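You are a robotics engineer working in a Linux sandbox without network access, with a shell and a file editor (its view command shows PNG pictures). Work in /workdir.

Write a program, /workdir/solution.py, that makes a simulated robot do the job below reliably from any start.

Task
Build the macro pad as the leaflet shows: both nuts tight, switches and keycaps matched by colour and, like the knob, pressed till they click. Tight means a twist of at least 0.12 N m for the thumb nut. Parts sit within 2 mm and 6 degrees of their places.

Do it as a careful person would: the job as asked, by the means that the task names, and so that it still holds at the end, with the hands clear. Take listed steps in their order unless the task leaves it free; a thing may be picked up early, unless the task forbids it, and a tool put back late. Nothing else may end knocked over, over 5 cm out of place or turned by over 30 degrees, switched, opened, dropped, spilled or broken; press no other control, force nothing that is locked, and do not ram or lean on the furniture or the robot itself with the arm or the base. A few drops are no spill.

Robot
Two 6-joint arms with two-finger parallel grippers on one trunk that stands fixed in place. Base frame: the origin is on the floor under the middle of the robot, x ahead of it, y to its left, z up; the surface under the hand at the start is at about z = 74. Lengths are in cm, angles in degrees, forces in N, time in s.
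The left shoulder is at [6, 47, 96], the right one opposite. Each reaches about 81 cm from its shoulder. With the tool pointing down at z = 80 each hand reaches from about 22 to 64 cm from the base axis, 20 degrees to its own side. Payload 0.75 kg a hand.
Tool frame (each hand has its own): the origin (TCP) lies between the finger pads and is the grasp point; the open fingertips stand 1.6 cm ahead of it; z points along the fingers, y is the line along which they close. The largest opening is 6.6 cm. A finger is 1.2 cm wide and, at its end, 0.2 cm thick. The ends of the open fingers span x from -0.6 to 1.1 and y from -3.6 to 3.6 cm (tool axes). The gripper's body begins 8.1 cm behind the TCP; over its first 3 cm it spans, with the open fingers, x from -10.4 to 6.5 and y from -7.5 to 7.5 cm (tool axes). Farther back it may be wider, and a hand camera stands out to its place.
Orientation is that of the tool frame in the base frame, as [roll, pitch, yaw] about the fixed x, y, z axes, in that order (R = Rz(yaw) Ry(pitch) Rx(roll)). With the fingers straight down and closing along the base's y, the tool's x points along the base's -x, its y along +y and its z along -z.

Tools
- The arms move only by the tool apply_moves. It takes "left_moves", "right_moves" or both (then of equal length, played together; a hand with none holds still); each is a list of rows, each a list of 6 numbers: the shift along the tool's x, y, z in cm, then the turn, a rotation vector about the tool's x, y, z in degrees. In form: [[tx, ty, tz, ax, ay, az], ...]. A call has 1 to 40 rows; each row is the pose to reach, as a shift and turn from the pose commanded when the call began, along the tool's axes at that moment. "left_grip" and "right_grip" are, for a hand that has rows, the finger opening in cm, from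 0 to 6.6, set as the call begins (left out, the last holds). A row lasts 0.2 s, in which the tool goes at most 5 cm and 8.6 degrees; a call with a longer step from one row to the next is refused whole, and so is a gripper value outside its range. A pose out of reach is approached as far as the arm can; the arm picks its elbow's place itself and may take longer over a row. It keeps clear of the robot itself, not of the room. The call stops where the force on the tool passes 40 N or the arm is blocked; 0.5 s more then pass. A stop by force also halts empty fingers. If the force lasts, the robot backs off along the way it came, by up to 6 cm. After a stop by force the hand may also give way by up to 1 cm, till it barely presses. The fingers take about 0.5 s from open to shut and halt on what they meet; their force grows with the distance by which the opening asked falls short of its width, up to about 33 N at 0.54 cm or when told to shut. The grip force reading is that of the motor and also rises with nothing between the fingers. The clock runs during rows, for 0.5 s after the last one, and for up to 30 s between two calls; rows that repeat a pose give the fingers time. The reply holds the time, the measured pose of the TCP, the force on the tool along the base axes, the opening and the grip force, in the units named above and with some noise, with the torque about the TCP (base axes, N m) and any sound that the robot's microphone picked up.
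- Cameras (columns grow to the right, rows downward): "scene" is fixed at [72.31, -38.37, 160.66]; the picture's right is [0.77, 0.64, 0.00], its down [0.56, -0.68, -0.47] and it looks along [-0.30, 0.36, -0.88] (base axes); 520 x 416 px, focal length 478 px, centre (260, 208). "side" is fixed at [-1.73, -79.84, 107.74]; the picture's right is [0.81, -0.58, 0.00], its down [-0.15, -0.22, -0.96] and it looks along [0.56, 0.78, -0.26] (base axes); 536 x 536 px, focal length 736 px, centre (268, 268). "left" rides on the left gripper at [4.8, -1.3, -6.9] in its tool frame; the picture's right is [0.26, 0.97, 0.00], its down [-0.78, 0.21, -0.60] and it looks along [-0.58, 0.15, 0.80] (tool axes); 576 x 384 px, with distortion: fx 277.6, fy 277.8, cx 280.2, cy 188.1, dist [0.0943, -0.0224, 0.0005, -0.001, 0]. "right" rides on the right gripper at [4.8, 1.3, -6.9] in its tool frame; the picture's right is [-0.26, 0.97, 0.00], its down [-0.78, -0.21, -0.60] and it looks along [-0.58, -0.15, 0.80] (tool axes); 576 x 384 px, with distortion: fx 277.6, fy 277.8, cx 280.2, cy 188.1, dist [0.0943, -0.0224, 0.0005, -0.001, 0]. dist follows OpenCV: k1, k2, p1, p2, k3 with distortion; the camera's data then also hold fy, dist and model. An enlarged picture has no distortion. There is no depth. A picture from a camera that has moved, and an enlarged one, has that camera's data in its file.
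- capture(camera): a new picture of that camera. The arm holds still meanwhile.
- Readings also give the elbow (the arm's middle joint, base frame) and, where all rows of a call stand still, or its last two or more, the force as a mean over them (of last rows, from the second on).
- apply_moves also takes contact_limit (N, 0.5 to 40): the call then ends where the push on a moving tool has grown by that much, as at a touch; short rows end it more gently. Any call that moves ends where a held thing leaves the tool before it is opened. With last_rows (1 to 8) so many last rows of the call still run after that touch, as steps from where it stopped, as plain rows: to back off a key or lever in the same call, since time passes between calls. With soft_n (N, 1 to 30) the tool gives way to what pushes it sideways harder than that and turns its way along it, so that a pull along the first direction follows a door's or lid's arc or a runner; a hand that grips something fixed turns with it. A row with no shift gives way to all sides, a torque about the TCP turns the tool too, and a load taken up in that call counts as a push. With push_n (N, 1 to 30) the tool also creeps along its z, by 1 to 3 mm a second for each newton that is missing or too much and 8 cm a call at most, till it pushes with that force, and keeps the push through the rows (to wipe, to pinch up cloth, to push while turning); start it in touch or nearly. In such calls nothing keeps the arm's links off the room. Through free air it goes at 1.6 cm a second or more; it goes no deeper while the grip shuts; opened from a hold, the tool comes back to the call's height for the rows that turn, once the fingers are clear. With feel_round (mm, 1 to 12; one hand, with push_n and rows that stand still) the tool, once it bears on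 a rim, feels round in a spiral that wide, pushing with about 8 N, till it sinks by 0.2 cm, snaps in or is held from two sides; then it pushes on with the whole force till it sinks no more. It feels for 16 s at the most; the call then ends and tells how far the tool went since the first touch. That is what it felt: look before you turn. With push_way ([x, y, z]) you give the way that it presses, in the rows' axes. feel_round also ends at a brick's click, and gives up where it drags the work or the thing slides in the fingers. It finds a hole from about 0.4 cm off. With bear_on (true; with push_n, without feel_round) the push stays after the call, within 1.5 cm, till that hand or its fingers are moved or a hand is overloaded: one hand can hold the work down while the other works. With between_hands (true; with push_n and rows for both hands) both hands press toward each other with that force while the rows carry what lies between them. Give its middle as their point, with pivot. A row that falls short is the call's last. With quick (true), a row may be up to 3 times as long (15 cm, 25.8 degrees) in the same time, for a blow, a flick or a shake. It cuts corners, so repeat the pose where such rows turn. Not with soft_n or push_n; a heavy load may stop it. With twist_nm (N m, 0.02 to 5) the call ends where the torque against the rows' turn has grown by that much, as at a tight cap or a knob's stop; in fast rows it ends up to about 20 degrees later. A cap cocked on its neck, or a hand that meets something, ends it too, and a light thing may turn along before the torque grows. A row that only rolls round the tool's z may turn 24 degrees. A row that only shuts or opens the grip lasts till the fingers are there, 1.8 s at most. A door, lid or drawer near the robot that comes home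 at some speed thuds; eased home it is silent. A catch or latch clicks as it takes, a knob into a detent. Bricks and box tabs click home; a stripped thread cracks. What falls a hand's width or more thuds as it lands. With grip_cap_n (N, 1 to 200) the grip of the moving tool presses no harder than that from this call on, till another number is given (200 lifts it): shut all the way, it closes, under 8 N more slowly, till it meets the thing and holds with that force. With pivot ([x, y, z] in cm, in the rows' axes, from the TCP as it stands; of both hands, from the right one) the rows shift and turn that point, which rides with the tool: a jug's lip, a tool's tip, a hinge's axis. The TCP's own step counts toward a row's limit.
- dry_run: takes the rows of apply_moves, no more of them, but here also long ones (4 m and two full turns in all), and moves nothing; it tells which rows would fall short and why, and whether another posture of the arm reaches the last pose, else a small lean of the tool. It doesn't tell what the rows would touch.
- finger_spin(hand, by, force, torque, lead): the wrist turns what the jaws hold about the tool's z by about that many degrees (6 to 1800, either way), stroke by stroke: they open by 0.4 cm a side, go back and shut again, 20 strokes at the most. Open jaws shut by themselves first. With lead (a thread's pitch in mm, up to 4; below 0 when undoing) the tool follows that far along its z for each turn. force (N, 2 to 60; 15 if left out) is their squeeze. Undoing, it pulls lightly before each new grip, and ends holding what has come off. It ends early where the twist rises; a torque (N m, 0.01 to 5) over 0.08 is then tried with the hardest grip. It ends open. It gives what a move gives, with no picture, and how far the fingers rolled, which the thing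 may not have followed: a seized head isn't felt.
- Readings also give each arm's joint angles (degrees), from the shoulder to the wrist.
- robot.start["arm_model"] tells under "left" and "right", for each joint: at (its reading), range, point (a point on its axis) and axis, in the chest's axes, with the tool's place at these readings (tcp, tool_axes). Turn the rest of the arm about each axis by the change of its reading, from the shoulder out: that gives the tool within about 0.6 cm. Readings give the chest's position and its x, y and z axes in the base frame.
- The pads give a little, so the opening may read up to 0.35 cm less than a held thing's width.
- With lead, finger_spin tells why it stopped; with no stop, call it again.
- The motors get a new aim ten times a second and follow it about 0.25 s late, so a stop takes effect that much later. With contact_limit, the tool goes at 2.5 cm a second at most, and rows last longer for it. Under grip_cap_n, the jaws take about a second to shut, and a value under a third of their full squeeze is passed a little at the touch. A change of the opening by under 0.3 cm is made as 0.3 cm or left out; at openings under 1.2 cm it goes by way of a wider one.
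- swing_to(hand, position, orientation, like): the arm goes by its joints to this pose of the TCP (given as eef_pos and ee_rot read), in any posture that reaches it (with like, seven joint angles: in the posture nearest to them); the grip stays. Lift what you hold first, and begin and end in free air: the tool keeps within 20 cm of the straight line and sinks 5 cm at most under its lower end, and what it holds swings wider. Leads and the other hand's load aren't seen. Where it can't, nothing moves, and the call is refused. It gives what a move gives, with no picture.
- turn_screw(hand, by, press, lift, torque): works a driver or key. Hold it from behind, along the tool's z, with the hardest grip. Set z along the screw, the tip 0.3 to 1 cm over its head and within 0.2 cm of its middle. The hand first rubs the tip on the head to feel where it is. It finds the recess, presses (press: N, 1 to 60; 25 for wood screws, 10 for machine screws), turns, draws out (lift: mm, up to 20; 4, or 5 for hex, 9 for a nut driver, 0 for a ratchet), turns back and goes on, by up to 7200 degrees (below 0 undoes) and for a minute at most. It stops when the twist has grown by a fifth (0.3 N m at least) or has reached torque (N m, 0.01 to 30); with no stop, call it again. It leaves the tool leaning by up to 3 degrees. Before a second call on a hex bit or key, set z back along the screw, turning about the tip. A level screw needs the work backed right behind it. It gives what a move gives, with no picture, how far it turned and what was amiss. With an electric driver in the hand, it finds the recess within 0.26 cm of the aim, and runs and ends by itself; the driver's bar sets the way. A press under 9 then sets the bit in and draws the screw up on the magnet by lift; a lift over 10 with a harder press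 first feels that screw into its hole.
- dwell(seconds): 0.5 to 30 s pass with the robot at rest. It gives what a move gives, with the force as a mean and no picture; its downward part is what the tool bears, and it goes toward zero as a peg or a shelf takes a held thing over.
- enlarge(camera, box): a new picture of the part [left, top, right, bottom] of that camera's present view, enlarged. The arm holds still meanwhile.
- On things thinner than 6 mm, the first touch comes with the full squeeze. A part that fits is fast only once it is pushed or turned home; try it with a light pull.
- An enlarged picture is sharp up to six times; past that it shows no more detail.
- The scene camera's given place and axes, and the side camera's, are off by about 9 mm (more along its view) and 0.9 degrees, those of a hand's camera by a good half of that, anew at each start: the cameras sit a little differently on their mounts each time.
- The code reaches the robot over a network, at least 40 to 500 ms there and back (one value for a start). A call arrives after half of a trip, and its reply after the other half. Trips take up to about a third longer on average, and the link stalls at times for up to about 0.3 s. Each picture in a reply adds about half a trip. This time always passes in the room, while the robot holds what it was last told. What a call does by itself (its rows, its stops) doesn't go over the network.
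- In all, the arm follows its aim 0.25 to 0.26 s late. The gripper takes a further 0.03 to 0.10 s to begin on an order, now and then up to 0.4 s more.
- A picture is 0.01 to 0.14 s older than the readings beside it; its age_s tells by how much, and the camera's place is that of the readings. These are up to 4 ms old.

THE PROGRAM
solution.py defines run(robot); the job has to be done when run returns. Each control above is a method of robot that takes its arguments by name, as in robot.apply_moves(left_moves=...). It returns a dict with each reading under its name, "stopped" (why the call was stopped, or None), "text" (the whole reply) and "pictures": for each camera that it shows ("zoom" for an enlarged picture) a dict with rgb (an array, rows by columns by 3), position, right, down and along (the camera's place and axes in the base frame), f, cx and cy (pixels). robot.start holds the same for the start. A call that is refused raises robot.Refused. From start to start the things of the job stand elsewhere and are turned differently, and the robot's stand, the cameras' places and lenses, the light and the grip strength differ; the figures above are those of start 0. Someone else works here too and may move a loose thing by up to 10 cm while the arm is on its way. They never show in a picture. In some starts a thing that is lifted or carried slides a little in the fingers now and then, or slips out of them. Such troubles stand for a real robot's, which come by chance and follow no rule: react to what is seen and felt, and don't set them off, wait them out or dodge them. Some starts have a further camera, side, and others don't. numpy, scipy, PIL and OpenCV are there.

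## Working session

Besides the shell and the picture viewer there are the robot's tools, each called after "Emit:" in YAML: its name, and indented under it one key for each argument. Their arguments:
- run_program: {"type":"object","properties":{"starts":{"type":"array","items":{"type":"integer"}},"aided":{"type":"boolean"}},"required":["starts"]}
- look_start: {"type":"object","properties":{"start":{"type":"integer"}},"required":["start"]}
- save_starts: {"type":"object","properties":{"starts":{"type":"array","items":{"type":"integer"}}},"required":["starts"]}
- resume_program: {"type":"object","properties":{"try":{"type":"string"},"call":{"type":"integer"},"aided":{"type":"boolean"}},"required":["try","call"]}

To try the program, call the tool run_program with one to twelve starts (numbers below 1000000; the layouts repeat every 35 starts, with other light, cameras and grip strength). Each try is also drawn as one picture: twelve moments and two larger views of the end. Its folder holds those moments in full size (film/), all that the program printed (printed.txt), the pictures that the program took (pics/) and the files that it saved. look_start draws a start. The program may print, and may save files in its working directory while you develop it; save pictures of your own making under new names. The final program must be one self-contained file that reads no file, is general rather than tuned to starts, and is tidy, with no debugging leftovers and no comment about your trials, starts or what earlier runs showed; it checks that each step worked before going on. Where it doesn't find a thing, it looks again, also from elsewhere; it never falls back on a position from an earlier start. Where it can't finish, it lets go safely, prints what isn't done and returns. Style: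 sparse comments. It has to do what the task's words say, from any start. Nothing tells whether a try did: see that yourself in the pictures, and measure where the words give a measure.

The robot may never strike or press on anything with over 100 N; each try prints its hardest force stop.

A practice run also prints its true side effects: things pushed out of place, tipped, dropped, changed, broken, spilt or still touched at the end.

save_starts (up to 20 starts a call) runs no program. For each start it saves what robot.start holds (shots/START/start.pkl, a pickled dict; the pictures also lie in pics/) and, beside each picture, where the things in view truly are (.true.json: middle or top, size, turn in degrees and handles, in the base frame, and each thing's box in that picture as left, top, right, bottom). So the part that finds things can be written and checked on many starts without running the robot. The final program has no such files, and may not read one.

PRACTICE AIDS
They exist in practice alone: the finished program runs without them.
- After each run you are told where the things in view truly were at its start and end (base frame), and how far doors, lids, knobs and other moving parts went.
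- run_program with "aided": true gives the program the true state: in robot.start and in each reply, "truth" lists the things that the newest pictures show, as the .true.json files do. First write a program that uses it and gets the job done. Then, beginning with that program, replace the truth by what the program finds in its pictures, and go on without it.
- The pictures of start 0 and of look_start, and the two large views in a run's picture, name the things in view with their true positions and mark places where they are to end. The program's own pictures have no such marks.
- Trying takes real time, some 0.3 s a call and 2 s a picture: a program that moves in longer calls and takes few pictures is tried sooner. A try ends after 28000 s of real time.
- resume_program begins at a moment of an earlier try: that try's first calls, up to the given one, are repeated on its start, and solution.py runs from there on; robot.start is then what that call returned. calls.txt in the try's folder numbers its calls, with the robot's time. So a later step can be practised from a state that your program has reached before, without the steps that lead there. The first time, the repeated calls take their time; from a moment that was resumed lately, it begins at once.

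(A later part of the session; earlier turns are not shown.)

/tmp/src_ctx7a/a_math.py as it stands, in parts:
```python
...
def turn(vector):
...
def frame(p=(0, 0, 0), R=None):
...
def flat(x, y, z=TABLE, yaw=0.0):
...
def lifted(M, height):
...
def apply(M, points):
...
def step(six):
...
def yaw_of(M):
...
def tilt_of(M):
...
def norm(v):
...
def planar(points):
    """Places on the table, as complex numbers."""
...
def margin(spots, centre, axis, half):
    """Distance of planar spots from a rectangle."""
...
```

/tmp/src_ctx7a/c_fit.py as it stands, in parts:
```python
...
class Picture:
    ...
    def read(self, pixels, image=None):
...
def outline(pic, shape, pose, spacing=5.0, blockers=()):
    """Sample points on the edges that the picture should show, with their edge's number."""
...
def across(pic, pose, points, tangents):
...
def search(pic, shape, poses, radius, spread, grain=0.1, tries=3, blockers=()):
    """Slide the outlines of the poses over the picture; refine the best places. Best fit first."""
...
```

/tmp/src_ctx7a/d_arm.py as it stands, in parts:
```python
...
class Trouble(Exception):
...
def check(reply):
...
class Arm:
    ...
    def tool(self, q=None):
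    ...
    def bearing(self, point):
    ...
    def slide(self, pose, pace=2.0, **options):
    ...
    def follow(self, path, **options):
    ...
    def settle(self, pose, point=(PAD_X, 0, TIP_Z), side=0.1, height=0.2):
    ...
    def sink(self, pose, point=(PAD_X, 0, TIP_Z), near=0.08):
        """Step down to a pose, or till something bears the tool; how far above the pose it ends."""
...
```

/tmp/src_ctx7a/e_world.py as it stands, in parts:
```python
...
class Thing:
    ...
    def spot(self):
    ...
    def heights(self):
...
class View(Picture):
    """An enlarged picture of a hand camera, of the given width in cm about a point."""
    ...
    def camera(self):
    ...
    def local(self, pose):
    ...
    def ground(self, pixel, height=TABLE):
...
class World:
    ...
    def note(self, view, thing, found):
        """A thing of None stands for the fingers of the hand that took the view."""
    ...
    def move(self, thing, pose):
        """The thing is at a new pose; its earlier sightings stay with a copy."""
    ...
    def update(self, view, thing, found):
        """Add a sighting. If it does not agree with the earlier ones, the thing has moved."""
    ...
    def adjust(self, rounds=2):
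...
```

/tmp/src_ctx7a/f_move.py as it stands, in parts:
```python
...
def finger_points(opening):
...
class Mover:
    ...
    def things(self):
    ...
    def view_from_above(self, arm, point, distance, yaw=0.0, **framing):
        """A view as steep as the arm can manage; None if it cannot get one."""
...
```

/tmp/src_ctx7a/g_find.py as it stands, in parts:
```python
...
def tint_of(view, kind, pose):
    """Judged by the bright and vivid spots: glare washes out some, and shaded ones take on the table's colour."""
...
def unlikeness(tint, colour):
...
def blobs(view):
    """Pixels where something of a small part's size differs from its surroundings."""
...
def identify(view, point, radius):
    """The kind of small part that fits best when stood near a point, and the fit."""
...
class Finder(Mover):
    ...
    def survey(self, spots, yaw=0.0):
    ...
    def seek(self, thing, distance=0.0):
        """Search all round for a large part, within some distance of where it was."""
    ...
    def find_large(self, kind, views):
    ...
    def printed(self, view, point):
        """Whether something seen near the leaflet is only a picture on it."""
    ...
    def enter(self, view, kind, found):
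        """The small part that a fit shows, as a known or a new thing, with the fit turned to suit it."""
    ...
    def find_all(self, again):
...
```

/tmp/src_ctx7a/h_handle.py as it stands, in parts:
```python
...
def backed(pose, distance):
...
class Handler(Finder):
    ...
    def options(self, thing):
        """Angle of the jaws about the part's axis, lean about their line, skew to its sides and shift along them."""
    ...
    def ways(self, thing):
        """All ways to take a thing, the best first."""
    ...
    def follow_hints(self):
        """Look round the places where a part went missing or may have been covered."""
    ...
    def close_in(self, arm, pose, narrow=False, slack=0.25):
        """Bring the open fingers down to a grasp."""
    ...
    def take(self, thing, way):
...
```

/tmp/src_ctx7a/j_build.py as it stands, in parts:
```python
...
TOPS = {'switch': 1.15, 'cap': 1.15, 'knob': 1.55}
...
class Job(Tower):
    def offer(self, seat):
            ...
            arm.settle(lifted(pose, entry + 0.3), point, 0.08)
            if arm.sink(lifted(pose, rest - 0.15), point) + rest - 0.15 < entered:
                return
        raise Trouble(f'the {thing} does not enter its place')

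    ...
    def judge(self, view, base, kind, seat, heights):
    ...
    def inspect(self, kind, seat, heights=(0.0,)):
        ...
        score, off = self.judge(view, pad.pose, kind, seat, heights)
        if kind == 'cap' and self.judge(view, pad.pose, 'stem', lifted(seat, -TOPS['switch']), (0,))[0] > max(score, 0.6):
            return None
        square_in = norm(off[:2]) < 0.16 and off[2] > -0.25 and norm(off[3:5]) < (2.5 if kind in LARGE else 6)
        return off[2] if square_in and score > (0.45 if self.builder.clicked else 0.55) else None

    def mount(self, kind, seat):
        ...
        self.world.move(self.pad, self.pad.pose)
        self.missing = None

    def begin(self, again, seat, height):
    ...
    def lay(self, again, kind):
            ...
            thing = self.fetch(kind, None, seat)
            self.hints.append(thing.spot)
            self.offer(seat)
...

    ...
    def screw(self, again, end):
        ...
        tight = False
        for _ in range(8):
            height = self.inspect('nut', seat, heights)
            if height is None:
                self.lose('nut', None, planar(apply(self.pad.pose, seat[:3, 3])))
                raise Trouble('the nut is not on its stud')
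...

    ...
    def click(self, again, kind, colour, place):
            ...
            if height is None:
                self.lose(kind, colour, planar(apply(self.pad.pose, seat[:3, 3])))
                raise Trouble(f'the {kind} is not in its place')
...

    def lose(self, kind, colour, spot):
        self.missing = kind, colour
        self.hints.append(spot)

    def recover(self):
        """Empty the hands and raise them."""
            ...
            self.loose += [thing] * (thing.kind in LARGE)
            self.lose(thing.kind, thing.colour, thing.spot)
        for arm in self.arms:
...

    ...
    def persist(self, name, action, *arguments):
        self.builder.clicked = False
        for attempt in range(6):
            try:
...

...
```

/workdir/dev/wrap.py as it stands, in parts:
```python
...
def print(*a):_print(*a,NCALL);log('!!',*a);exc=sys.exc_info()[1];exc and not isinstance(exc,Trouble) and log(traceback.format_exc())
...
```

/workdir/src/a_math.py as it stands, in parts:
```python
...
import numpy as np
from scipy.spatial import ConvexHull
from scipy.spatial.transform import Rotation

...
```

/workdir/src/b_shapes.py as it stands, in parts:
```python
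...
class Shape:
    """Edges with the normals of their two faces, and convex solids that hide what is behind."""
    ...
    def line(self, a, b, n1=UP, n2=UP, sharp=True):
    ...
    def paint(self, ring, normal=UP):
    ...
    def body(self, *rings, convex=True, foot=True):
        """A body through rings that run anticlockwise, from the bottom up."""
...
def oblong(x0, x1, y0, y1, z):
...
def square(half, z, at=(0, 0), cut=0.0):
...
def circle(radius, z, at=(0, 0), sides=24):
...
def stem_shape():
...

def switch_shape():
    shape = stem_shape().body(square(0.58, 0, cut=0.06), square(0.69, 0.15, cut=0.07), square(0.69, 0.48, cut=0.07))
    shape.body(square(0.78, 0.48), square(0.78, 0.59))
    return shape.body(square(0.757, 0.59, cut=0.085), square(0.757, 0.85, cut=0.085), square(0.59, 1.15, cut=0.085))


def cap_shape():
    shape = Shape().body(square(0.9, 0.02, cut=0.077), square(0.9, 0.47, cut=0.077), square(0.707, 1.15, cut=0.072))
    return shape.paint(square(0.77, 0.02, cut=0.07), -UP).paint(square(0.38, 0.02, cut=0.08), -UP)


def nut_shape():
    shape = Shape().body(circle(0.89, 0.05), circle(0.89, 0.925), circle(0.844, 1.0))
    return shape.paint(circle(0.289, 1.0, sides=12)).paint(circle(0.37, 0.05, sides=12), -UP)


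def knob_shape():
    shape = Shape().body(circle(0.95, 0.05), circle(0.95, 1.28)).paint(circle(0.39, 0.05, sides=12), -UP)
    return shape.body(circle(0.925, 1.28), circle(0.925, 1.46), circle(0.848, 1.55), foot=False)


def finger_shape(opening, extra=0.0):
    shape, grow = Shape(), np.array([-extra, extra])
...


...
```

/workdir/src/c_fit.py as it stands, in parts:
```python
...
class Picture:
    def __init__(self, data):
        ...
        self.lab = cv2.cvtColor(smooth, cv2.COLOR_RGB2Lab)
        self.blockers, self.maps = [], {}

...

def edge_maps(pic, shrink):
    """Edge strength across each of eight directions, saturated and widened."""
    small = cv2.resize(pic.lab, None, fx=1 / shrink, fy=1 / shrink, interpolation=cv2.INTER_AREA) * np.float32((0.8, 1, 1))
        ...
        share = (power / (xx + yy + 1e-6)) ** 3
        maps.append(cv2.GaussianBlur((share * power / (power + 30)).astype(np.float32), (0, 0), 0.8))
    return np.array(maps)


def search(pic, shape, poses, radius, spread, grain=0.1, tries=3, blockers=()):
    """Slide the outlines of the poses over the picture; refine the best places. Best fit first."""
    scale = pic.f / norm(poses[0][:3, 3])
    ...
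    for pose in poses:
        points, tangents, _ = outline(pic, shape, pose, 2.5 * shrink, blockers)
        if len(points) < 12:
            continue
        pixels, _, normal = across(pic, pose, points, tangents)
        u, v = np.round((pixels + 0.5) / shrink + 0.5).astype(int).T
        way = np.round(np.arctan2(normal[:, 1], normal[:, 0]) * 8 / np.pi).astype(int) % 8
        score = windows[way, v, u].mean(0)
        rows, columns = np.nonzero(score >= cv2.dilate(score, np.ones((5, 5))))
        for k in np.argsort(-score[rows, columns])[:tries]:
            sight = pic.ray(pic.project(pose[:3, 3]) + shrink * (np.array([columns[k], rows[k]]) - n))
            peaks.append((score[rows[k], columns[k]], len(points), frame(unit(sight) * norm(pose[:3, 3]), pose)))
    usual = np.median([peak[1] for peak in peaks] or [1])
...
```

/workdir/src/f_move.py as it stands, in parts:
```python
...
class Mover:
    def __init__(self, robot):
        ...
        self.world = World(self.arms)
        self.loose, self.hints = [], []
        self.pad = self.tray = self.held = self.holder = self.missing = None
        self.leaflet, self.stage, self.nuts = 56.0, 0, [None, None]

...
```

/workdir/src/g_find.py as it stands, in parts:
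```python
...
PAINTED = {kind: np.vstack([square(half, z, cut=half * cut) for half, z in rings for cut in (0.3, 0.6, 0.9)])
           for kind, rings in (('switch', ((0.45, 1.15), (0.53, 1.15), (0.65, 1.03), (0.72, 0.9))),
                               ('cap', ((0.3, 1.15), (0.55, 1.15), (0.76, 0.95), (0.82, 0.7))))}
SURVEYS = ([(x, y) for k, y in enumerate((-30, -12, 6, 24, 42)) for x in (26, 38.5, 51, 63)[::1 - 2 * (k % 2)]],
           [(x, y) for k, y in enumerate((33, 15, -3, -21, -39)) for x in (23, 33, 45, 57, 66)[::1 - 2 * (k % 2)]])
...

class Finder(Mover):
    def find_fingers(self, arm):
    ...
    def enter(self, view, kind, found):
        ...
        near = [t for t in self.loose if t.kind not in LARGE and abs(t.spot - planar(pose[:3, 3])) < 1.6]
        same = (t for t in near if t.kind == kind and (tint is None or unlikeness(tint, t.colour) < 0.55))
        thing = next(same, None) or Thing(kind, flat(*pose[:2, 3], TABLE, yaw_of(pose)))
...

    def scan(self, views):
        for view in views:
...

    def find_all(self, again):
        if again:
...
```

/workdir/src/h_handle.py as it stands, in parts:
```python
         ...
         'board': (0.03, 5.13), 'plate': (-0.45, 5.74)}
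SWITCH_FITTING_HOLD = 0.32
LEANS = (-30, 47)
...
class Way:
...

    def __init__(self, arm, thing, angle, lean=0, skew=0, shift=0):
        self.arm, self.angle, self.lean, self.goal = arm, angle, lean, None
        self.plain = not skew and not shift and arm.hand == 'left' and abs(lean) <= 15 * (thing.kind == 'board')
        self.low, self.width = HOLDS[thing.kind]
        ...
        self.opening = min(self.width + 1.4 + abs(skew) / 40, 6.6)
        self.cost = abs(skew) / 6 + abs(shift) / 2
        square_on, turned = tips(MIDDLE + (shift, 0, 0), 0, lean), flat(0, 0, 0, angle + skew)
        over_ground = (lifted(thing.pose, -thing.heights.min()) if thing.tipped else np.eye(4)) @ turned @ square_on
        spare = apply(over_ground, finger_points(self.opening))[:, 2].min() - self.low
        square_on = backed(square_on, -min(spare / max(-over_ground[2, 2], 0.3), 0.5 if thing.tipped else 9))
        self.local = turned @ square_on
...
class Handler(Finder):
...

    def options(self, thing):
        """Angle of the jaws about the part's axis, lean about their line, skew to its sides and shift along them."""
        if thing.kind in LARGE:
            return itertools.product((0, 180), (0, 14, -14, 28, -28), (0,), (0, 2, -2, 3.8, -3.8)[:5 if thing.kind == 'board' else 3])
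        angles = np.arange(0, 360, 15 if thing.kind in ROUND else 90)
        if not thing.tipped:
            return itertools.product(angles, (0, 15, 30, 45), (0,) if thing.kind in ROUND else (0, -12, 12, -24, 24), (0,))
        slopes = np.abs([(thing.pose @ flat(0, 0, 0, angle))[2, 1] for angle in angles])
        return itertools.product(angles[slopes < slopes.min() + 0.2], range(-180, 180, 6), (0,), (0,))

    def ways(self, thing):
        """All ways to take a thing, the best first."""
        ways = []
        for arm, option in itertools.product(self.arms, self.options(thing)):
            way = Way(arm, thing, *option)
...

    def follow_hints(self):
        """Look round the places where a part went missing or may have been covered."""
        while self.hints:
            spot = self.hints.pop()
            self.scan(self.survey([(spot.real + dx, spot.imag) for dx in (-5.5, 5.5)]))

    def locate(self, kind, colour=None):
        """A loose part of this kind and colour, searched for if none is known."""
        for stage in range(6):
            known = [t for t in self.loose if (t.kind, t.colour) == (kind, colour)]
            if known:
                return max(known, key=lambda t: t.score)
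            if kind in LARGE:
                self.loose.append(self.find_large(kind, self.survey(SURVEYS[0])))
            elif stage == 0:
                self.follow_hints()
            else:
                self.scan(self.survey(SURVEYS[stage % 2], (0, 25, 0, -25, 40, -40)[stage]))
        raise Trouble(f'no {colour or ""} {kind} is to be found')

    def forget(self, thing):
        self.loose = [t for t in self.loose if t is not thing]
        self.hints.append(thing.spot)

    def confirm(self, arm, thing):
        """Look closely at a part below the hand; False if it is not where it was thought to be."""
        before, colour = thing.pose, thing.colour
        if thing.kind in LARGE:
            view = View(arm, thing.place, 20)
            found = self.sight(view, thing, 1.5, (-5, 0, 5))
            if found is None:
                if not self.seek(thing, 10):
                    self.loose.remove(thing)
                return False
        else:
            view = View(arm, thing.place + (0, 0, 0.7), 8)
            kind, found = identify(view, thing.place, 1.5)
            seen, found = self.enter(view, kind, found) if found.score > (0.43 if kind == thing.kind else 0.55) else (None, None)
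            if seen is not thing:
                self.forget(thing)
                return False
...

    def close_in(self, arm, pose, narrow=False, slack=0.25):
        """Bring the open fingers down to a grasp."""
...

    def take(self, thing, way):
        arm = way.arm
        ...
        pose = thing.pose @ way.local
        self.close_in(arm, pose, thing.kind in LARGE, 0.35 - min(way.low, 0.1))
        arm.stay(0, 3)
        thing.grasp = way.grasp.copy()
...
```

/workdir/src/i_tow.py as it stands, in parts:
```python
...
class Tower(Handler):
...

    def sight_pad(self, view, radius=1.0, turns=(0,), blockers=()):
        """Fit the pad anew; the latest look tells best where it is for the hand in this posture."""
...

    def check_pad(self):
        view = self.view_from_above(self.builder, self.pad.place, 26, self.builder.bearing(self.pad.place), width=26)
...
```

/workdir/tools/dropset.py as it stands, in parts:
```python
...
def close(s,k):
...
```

```bash
cd /workdir; cat > /tmp/e4.py <<'EOF'
from sub import *
swap('b','def switch_shape():','def finger_shape','''def switch_shape():
    shape = stem_shape().body(square(0.6, 0, cut=0.045), square(0.7, 0.11, cut=0.055), square(0.7, 0.485, cut=0.055))
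    shape.body(square(0.78, 0.485), square(0.78, 0.595))
    return shape.body(square(0.757, 0.595, cut=0.085), square(0.757, 0.85, cut=0.085), square(0.59, 1.15, cut=0.085))


def cap_shape():
    shape = Shape().body(square(0.9, 0.02, cut=0.077), square(0.9, 0.47, cut=0.077), square(0.707, 1.15, cut=0.072))
    return shape.paint(square(0.765, 0.02, cut=0.07), -UP).paint(square(0.4, 0.04, cut=0.08), -UP)


def nut_shape():
    shape = Shape().body(circle(0.89, 0.05), circle(0.89, 0.925), circle(0.844, 1.0))
    return shape.paint(circle(0.289, 1.0, sides=12)).paint(circle(0.37, 0.05, sides=12), -UP)


def knob_shape():
    shape = Shape().body(circle(0.95, 0.05), circle(0.95, 1.28)).paint(circle(0.39, 0.05, sides=12), -UP)
    return shape.body(circle(0.925, 1.28), circle(0.925, 1.46), circle(0.848, 1.55), foot=False)


''')
sub('c','''def edge_maps(pic, shrink):
    """Edge strength across each of eight directions, saturated and widened."""''','''def cells(pic, shape, pose, shrink, spacing, blockers=()):
    """Direction, row and column of an outline's samples in the edge maps."""
    pixels, _, normal = across(pic, pose, *outline(pic, shape, pose, spacing * shrink, blockers)[:2])
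    u, v = np.round((pixels + 0.5) / shrink - 0.5).astype(int).T
    return np.round(np.arctan2(normal[:, 1], normal[:, 0]) * 8 / np.pi).astype(int) % 8, v, u


def edge_maps(pic, shrink):
    """Edge strength across each of eight directions, saturated and widened; edges of known things are left out."""''')
sub('c','''        maps.append(cv2.GaussianBlur((share * power / (power + 30)).astype(np.float32), (0, 0), 0.8))
    return np.array(maps)
''','''        maps.append(cv2.GaussianBlur((share * power / (power + 30)).astype(np.float32), (0, 0), 0.8))
    known = np.zeros((8, len(small) + 1, small.shape[1] + 1), bool)
    for shape, pose in pic.known:
        known[cells(pic, shape, pose, shrink, 0.8)] = True
    return np.array(maps) * (1 - np.float32(0.75) * maximum_filter(known, 3, mode='wrap')[:, :-1, :-1])
''')
sub('c',"self.blockers, self.maps = [], {}","self.blockers, self.known, self.maps = [], [], {}")
sub('a',"from scipy.spatial import ConvexHull\n","from scipy.ndimage import maximum_filter\nfrom scipy.spatial import ConvexHull\n")
sub('c','''        points, tangents, _ = outline(pic, shape, pose, 2.5 * shrink, blockers)
        if len(points) < 12:
            continue
        pixels, _, normal = across(pic, pose, points, tangents)
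        u, v = np.round((pixels + 0.5) / shrink + 0.5).astype(int).T
        way = np.round(np.arctan2(normal[:, 1], normal[:, 0]) * 8 / np.pi).astype(int) % 8
        score = windows[way, v, u].mean(0)
''','''        way, v, u = cells(pic, shape, pose, shrink, 2.5, blockers)
        if len(way) < 12:
            continue
        score = windows[way, v + 1, u + 1].mean(0)
''')
sub('c',"peaks.append((score[rows[k], columns[k]], len(points),","peaks.append((score[rows[k], columns[k]], len(way),")
sub('g','''class Finder(Mover):''','''def tumbled(view, kind, middle, radius, spins=(0,), grain=0.06):
    """Fits of a small part that may lie any way up near a point, the best first."""
    poses = [view.local(frame(middle, turn((0, 0, heading)) @ turn((tilt, 0, 0)) @ turn((0, 0, spin))) @ frame(-MIDDLE))
             for tilt in (0, 25, 50, 75, 98, 118, 140, 160, 180)
             for spin in (spins if tilt % 180 and kind not in ROUND else (0,))
             for heading in range(0, 360 if tilt % 180 else 1 if kind in ROUND else 90, 15)]
    fits = search(view, SHAPES[kind], poses, radius, TUMBLING, grain, 10)
    rise = (view.camera() @ fits[0].pose)[2, 2]
    if kind in ROUND and abs(rise) > 0.8:
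        radius, height = BORES[kind]
        flip = frame(height * UP, turn((180, 0, 0)))
        upright = fits[0].pose @ flip if rise < 0 else fits[0].pose
        bore = fit(view, Shape().paint(circle(radius, height)), upright, [0.03] * 6, 0.04, spacing=2)
        fits = [Fit(upright @ flip if bore.score > 0.5 else upright, fits[0].info, fits[0].score)]
        fits[0].bore = bore.score
    return fits


class Finder(Mover):''')
sub('g','''SURVEYS = (''','''BORES = {'nut': (0.37, 1.0), 'knob': (0.39, 1.55)}
TUMBLING = (0.5, 0.5, 0.5, 15, 15, 15)
SURVEYS = (''')
EOF
PYTHONPATH=tools python /tmp/e4.py
cat > /tmp/t6.py <<'EOF'
exec(open('/workdir/tools/dropset.py').read())
for s,k,c,kind,t in ITEMS:
    if kind not in ROUND:continue
    v,p=close(s,k);f=tumbled(v,kind,p,1.2)[0];P=v.camera()@f.pose
    print(s,k,kind,t,'->',round(tilt_of(P)),round(f.score,2),round(getattr(f,'bore',-1),2),'low',round(apply(P,SHAPES[kind].points)[:,2].min()-TABLE,2))
R=[]
for d in sorted(glob.glob('/workdir/runs/039_*')):
    call=0;n=0
    for l in open(d+'/log.txt'):
        if re.match(r'\d+ \d+s ',l):call=int(l.split()[0])
        m=re.match(r'\s+identify (\w+) ([\d.]+)',l)
        if m and (m[1] in ROUND or call%3==0):
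            job=job_at(d,call);v=view_of(d,call,job);p=v.ground(v.size/2,TABLE+.7)
            k,u=identify(v,p-(0,0,.7),1.5);f=tumbled(v,k,p,1.5)[0];P=v.camera()@f.pose
            R.append((k,float(m[2]),u.score,f.score,tilt_of(P),getattr(f,'bore',-1),P[2,3]-TABLE))
            if tilt_of(P)>8 or k!=m[1]:print(d[-7:],call,m[1],R[-1][0],np.array(R[-1][1:]))
for k in STOCK:print(k,np.percentile([r[1:] for r in R if r[0]==k],[0,10,50,90,100],axis=0).T)
EOF
python /tmp/t6.py
```

```text
82 18 knob 180 -> 168 0.61 0.63 low -0.17
82 19 knob 180 -> 179 0.71 0.75 low -0.19
82 34 nut 180 -> 180 0.73 0.73 low 0.14
82 35 nut 180 -> 180 0.75 0.73 low 0.12
82 44 nut 0 -> 1 0.79 0.01 low 0.07
82 45 nut 0 -> 3 0.8 0.02 low 0.01
83 44 knob 90 -> 91 0.58 -1 low 0.62
83 45 knob 90 -> 91 0.52 -1 low 0.65
83 46 nut 0 -> 1 0.73 0.01 low 0.04
83 47 nut 0 -> 1 0.78 0.01 low -0.05
83 54 nut 0 -> 1 0.75 0.01 low 0.07
83 55 nut 0 -> 1 0.75 0.01 low 0.04
84 72 knob 180 -> 169 0.57 0.84 low 0.06
84 73 knob 180 -> 170 0.59 0.93 low 0.12
84 55 nut 0 -> 0 0.77 0.07 low -0.01
84 56 nut 0 -> 1 0.79 0.03 low -0.05
84 90 nut 0 -> 180 0.7 0.73 low -0.04
84 91 nut 0 -> 179 0.76 0.77 low -0.08
86 70 nut 0 -> 0 0.72 0.02 low 0.05
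86 71 nut 0 -> 0 0.77 0.05 low -0.0
86 74 knob 0 -> 2 0.79 0.01 low 0.01
86 75 knob 0 -> 2 0.72 0.02 low -0.0
86 86 nut 0 -> 1 0.82 0.01 low 0.03
86 87 nut 0 -> 1 0.73 0.01 low 0.07
start82 966 cap cap [ 0.16  0.16  0.31 62.61 -1.    1.96]
start84 427 nut nut [ 0.06  0.07  0.02 81.97 -1.    1.47]
start87 490 knob nut [ 0.03  0.03  0.04 26.63  0.04  1.06]
start98 1346 knob knob [ 0.62  0.61  0.62 15.86  0.01  0.16]
switch [[ 0.6   0.64  0.71  0.76  0.79]
 [ 0.59  0.64  0.71  0.76  0.78]
 [ 0.6   0.64  0.71  0.76  0.78]
 [ 0.34  0.61  0.99  1.48  1.88]
 [-1.   -1.   -1.   -1.   -1.  ]
 [-0.27 -0.21 -0.1   0.    0.09]]
cap [[ 0.16  0.73  0.8   0.86  0.89]
 [ 0.16  0.72  0.79  0.86  0.88]
 [ 0.31  0.71  0.79  0.86  0.88]
 [ 0.18  0.31  0.62  1.55 62.61]
 [-1.   -1.   -1.   -1.   -1.  ]
 [-0.16 -0.08  0.01  0.12  1.96]]
nut [[ 0.03  0.67  0.73  0.76  0.8 ]
 [ 0.03  0.66  0.73  0.76  0.8 ]
 [ 0.02  0.67  0.73  0.77  0.81]
 [ 0.05  0.13  0.31  1.06 81.97]
 [-1.    0.01  0.02  0.04  0.09]
 [-0.05 -0.01  0.11  0.2   1.47]]
knob [[ 0.55  0.62  0.67  0.72  0.74]
 [ 0.53  0.61  0.66  0.73  0.74]
 [ 0.55  0.61  0.66  0.73  0.74]
 [ 0.14  0.33  0.71  0.92 15.86]
 [ 0.01  0.01  0.02  0.04  0.07]
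 [-0.08 -0.01  0.08  0.16  0.2 ]]
```

```bash
cd /workdir; cat > /tmp/e5.py <<'EOF'
from sub import *
sub('g','''        fits[0].bore = bore.score
''','')
sub('g','''           for kind, rings in (('switch', ((0.45, 1.15), (0.53, 1.15), (0.65, 1.03), (0.72, 0.9))),
                               ('cap', ((0.3, 1.15), (0.55, 1.15), (0.76, 0.95), (0.82, 0.7))))}''',
'''           for kind, rings in (('switch', ((0.45, 1.15), (0.53, 1.15), (0.65, 1.03), (0.72, 0.9), (0.75, 0.74))),
                               ('cap', ((0.3, 1.15), (0.55, 1.15), (0.76, 0.95), (0.82, 0.7), (0.82, 0.03), (0.34, 0.03))))}''')
sub('g','''        same = (t for t in near if t.kind == kind and (tint is None or unlikeness(tint, t.colour) < 0.55))''',
'''        same = (t for t in near if t.kind == kind and t.spread is RESTING and (tint is None or unlikeness(tint, t.colour) < 0.55))''')
swap('g','    def scan(self, views):','    def find_all(','''    def oddities(self, view):
        """Places on the open table where a small part may lie."""
        points = view.ground(blobs(view), TABLE + 0.7) - (0, 0, 0.7)
        return [point for point in points if not self.printed(view, point)
                and all(t.margin(planar(point)) > 0.2 for t in self.things() if t.kind in LARGE)]

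    def scan(self, views):
        for view in views:
            for point in self.oddities(view):
                kind, found = identify(view, point, 0.6)
                if found.score > (0.5 if kind == 'knob' else 0.58):
                    self.world.note(view, *self.enter(view, kind, found))
        self.world.adjust(3)

    def stray(self, view, kind, colour, middle, radius, grain=0.06):
        """The best fit of a loose part that may lie any way up near a point, and is no other part."""
        taken = [apply(self.pad.pose @ seat, MIDDLE) for seat in self.filled]
        taken += [t.middle for t in self.loose if t.score > 0.64 and (t.kind, t.colour) != (kind, colour)]
        view.known = [(self.pad.shape, view.local(self.pad.pose))]
        fits = tumbled(view, kind, middle, radius, (0, 30, 60) if self.pad.margin(planar(middle)) < 1 else (0,), grain)
        for found in fits:
            pose = view.camera() @ found.pose
            if any(norm(apply(pose, MIDDLE) - other) < 0.9 for other in taken):
                found.score = 0.0
            elif colour and (kind == 'cap' or tilt_of(pose) < 125) and unlikeness(tint_of(view, kind, found.pose), colour) > 0.45:
                found.score *= 0.6
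        return max(fits, key=lambda f: f.score)

    def rested(self, view, kind, found):
        """The pose that a fit shows, set on the table unless the part lies on something else."""
        camera = view.camera()
        pose = camera @ found.pose
        middle = apply(pose, MIDDLE)
        low = apply(pose, SHAPES[kind].points)[:, 2].min() - TABLE
        if low > 0.45 and any(t.margin(planar(middle)) < 0.9 for t in [self.tray, *self.things()] if t.kind not in STOCK):
            return pose
        if kind in ROUND and abs(pose[2, 2]) > 0.93:
            pose = frame(middle, turn((180 * (pose[2, 2] < 0), 0, 0))) @ frame(-MIDDLE)
            low = apply(pose, SHAPES[kind].points)[:, 2].min() - TABLE
        sight = middle - camera[:3, 3]
        return frame(-sight * low / sight[2]) @ pose

    def hunt(self, kind, colour, views):
        """Look for a part that may have tumbled: on the pad, and where these views show something unknown."""
        places = [(view, point + 0.7 * UP, 0.8) for view in views for point in self.oddities(view)
                  if all(abs(t.spot - planar(point)) > 1 for t in self.loose if t.score > 0.64)]
        wide = self.view_from_above(self.builder, self.pad.place, 24, self.builder.bearing(self.pad.place), width=26)
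        if wide:
            self.sight_pad(wide)
            for x in (-5.2, 0, 5.2):
                view = View(self.builder, apply(self.pad.pose, (x, 0, DECK)), 15)
                places += [(view, point, 2.0) for point in apply(self.pad.pose, oblong(x - 1.3, x + 1.3, -1.7, 1.7, DECK + 0.9))]
        leads = [(view, self.stray(view, kind, colour, point, radius, 0.08)) for view, point, radius in places]
        seen, best = [], (0.53, None, None)
        for view, found in sorted(leads, key=lambda lead: -lead[1].score):
            middle = apply(self.rested(view, kind, found), MIDDLE)
            if found.score < 0.4 or len(seen) > 3 or best[0] > 0.66:
                break
            if all(norm(middle - other) > 1.2 for other in seen):
                seen.append(middle)
                arm = self.builder if middle[1] > -1 else self.helper
                view = self.view_from_above(arm, middle, 17, arm.bearing(middle), width=8)
                if view:
                    found = self.stray(view, kind, colour, middle, 1.3)
                    best = max(best, (found.score, view, found), key=lambda option: option[0])
        if best[1]:
            self.loose.append(Thing(kind, self.rested(best[1], kind, best[2]), colour, PROPPED))

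    def sight_pad(self, view, radius=1.0, turns=(0,), blockers=()):
        """Fit the pad anew; the latest look tells best where it is for the hand in this posture."""
        held = [(self.held.shape, inv(view.arm.mount()) @ self.held.grasp)] if self.held else []
        found = self.sight(view, self.pad, radius, turns, blockers=[*held, *blockers])
        if found:
            self.world.move(self.pad, view.camera() @ found.pose)
            self.world.update(view, self.pad, found)
        return found

''')
swap('i_tow','    def sight_pad(','    def check_pad','')
sub('f',"self.loose, self.hints = [], []","self.loose, self.hints, self.filled = [], [], []")
sub('f',"self.pad = self.tray = self.held = self.holder = self.missing = None","self.pad = self.tray = self.held = self.holder = None")
sub('f',"self.leaflet, self.stage, self.nuts = 56.0, 0, [None, None]","self.leaflet, self.stage, self.searches, self.nuts = 56.0, 0, 0, [None, None]")
swap('h','    def follow_hints(self):','    def close_in(','''    def follow_hints(self):
        """Look round the places where a part went missing or may have been covered."""
        views = self.survey([(spot.real + dx, spot.imag) for spot in self.hints for dx in (-5.5, 5.5)])
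        self.hints = []
        self.scan(views)
        return views

    def locate(self, kind, colour=None):
        """A loose part of this kind and colour, searched for if none is known."""
        def known():
            return max((t for t in self.loose if (t.kind, t.colour) == (kind, colour)), key=lambda t: t.score, default=None)

        if kind in LARGE and not known():
            self.loose.append(self.find_large(kind, self.survey(SURVEYS[0])))
        for everywhere in (False, True):
            if not known() and everywhere:
                self.searches += 1
                views = self.survey(SURVEYS[self.searches % 2], (0, 25, -25, 40, -40)[self.searches % 5])
                self.scan(views)
            elif not known():
                views = self.follow_hints()
            if not known():
                self.hunt(kind, colour, views)
        if not known():
            raise Trouble(f'the {kind} is not to be found')
        return known()

    def forget(self, thing):
        self.loose = [t for t in self.loose if t is not thing]
        self.hints.append(thing.spot)

    def confirm_large(self, arm, thing):
        view = View(arm, thing.place, 20)
        found = self.sight(view, thing, 1.5, (-5, 0, 5))
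        if found:
            self.world.move(thing, view.camera() @ found.pose)
            self.world.update(view, thing, found)
        elif not self.seek(thing, 10):
            self.loose.remove(thing)
        return found is not None

    def confirm_small(self, arm, thing):
        view, colour = View(arm, thing.middle, 8), thing.colour
        kind, found = identify(view, thing.middle * (1, 1, 0) + TABLE * UP, 1.5)
        anyhow = self.stray(view, thing.kind, colour, thing.middle, 1.5)
        pose = self.rested(view, thing.kind, anyhow)
        lead = 0.04 if tilt_of(pose) < 30 and pose[2, 3] < TABLE + 0.5 else -0.03
        if (tilt_of(pose) > 8 or pose[2, 3] > TABLE + 0.5) and anyhow.score > max(found.score + lead, 0.48):
            spin = yaw_of(inv(pose) @ thing.pose)
            thing.spread = PROPPED
            self.world.move(thing, pose @ flat(0, 0, 0, spin if thing.kind in ROUND else 90 * round(spin / 90)))
            return True
        seen, found = self.enter(view, kind, found) if found.score > (0.43 if kind == thing.kind else 0.55) else (None, None)
        if seen is not thing:
            self.forget(thing)
            return False
        self.world.move(thing, view.camera() @ found.pose)
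        self.world.update(view, thing, found)
        return thing.colour == colour

    def confirm(self, arm, thing):
        """Look closely at a part below the hand; False if it is not as it was thought to be."""
        before = thing.pose
        there = (self.confirm_large if thing.kind in LARGE else self.confirm_small)(arm, thing)
        shift = gap(before, thing.pose)
        return there and norm(shift[:3]) < 1.2 and norm(shift[3:]) < 12

''')
swap('h','    def close_in(','    def take(','''    def close_in(self, arm, pose, narrow=False, slack=0.25, overshoot=1.0):
        """Bring the open fingers down to a grasp."""
        over = lifted(pose, 0.65 + slack if narrow else 0.4)
        check(arm.follow(arm.line(arm.tool(), backed(over, 1.5)) + arm.line(backed(over, 1.5), over, 0.5)))
        for again in range(3):
            if again:
                check(arm.slide(over))
            arm.settle(over, side=0.12 if narrow else 0.25, height=0.35)
            height = arm.sink(pose)
            if height > -overshoot:
                break
        if height > slack:
            raise Trouble('the fingers do not get down beside the part')

''')
sub('h','''        self.close_in(arm, pose, thing.kind in LARGE, 0.35 - min(way.low, 0.1))
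''','''        self.close_in(arm, pose, thing.kind in LARGE, 0.35 - min(way.low, 0.1) + 0.25 * thing.tipped,
                      0.07 if thing.kind == 'switch' and way.goal is None else 1.0)
''')
sub('h',"SWITCH_FITTING_HOLD = 0.32","SWITCH_FITTING_HOLD = 0.33")
sub('h',"lean=0, skew=0, shift=0):","lean=0, skew=0, shift=0, spare=0):")
sub('h',"self.plain = not skew and not shift and arm.hand == 'left' and abs(lean) <= 15 * (thing.kind == 'board')",
"self.plain = not (skew or shift or spare or thing.tipped) and arm.hand == 'left' and abs(lean) <= 15 * (thing.kind == 'board')")
sub('h',"self.cost = abs(skew) / 6 + abs(shift) / 2","self.cost = abs(skew) / 6 + abs(shift) / 2 + 2 * spare")
sub('h','''        spare = apply(over_ground, finger_points(self.opening))[:, 2].min() - self.low
        square_on = backed(square_on, -min(spare / max(''','''        drop = apply(over_ground, finger_points(self.opening))[:, 2].min() - self.low - spare
        square_on = backed(square_on, -min(drop / max(''')
swap('h','    def options(self, thing):','    def ways(','''    def options(self, thing):
        """Angle of the jaws about the part's axis, lean about their line, skew to its sides, shift and extra height."""
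        if thing.kind in LARGE:
            return itertools.product((0, 180), (0, 14, -14, 28, -28), (0,), (0, 2, -2, 3.8, -3.8)[:5 if thing.kind == 'board' else 3])
        angles = np.arange(0, 360, 90 if thing.kind not in ROUND else 30 if thing.spread is PROPPED else 15)
        spares = (0, 0.25, 0.5) if thing.heights.min() > TABLE + 0.3 else (0,)
        if not thing.tipped:
            return itertools.product(angles, (0, 15, 30, 45), (0,) if thing.kind in ROUND else (0, -12, 12, -24, 24), (0,), spares)
        if thing.kind in ROUND and tilt_of(thing.pose) < 170:
            angles = np.degrees(np.arctan2(thing.pose[2, 1], thing.pose[2, 0])) + np.array([0, 180])
        slopes = np.abs([(thing.pose @ flat(0, 0, 0, angle))[2, 1] for angle in angles])
        return itertools.product(angles[slopes < slopes.min() + 0.3], range(-180, 180, 6), (0,), (0,), spares)

''')
sub('h',"for _ in range(8):\n            thing = self.locate","for _ in range(14):\n            thing = self.locate")
sub('j_build','''        if kind == 'cap' and self.judge(view, pad.pose, 'stem', lifted(seat, -TOPS['switch']), (0,))[0] > max(score, 0.6):
            return None
''','''        if kind == 'switch':
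            score = (score + self.judge(view, pad.pose, 'stem', seat @ step(off), (0,))[0]) / 2
        elif kind == 'cap':
            score = (score + 0.9 - self.judge(view, pad.pose, 'stem', lifted(seat, -TOPS['switch']), (0,))[0]) / 2
''')
sub('j_build',"score > (0.45 if self.builder.clicked else 0.55) else None","score > (0.42 if kind in ROUND else 0.52) else None")
sub('j_build','''        self.missing = None
''','''        self.filled += [seat] * (kind not in LARGE)
''')
sub('j_build','''    def lose(self, kind, colour, spot):
        self.missing = kind, colour
        self.hints.append(spot)

''','')
sub('j_build',"self.lose('nut', None, planar(apply(self.pad.pose, seat[:3, 3])))","self.hints = [planar(apply(self.pad.pose, seat[:3, 3]))]")
sub('j_build',"self.lose(kind, colour, planar(apply(self.pad.pose, seat[:3, 3])))","self.hints = [planar(apply(self.pad.pose, seat[:3, 3]))]")
sub('j_build',"self.lose(thing.kind, thing.colour, thing.spot)","self.hints.append(thing.spot)")
sub('j_build','''            if arm.sink(lifted(pose, rest - 0.15), point) + rest - 0.15 < entered:
''','''            # The fingertips meet the plate before a switch is fully in.
            hold = apply(inv(thing.grasp), (PAD_X, 0, TIP_Z))[2]
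            enough = np.clip(entry + 0.08 - hold, entered, 0.35) if thing.kind == 'switch' else entered
            if arm.sink(lifted(pose, rest - 0.15), point) + rest - 0.15 < enough:
''')
sub('j_build',"for attempt in range(6):","for attempt in range(8):")
EOF
PYTHONPATH=tools python /tmp/e5.py; sed -i "s/self.hints = \[planar(apply(self.pad.pose, seat\[:3, 3\]))\]/self.hints.append(planar(apply(self.pad.pose, seat[:3, 3])))/" src/j_build.py; grep -n "missing\|lose(" src/*.py
cat > /tmp/t7.py <<'EOF'
exec(open('/workdir/tools/dropset.py').read())
bad=0
for s,k,c,kind,t in ITEMS:
    if c:
        v,p=close(s,k);f=tumbled(v,kind,p,1.2)[0];ti=tint_of(v,kind,f.pose);u=unlikeness(ti,c)
        if u>.25:print(s,k,c,kind,t,ti,round(u,2),min(COLOURS,key=lambda c:unlikeness(ti,c)))
EOF
python /tmp/t7.py
```

```text
src/h_handle.py:148:        """Look round the places where a part went missing or may have been covered."""
82 6 pink switch 90 [0.2  0.21] 0.3 pink
82 41 red cap 100 [0.53 0.07] 0.25 red
84 50 yellow switch 90 [-0.09 -0.43] 0.38 yellow
84 86 pink switch 90 [0.39 0.07] 0.35 pink
```

```bash
cd /workdir && ls && wc -l src/*.py
```

```text
dev
pics
runs
shots
solution.py
src
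start0
tools
view
   88 src/a_math.py
  162 src/b_shapes.py
  173 src/c_fit.py
  230 src/d_arm.py
  145 src/e_world.py
  100 src/f_move.py
  337 src/g_find.py
  299 src/h_handle.py
  120 src/i_tow.py
  254 src/j_build.py
 1908 total
```

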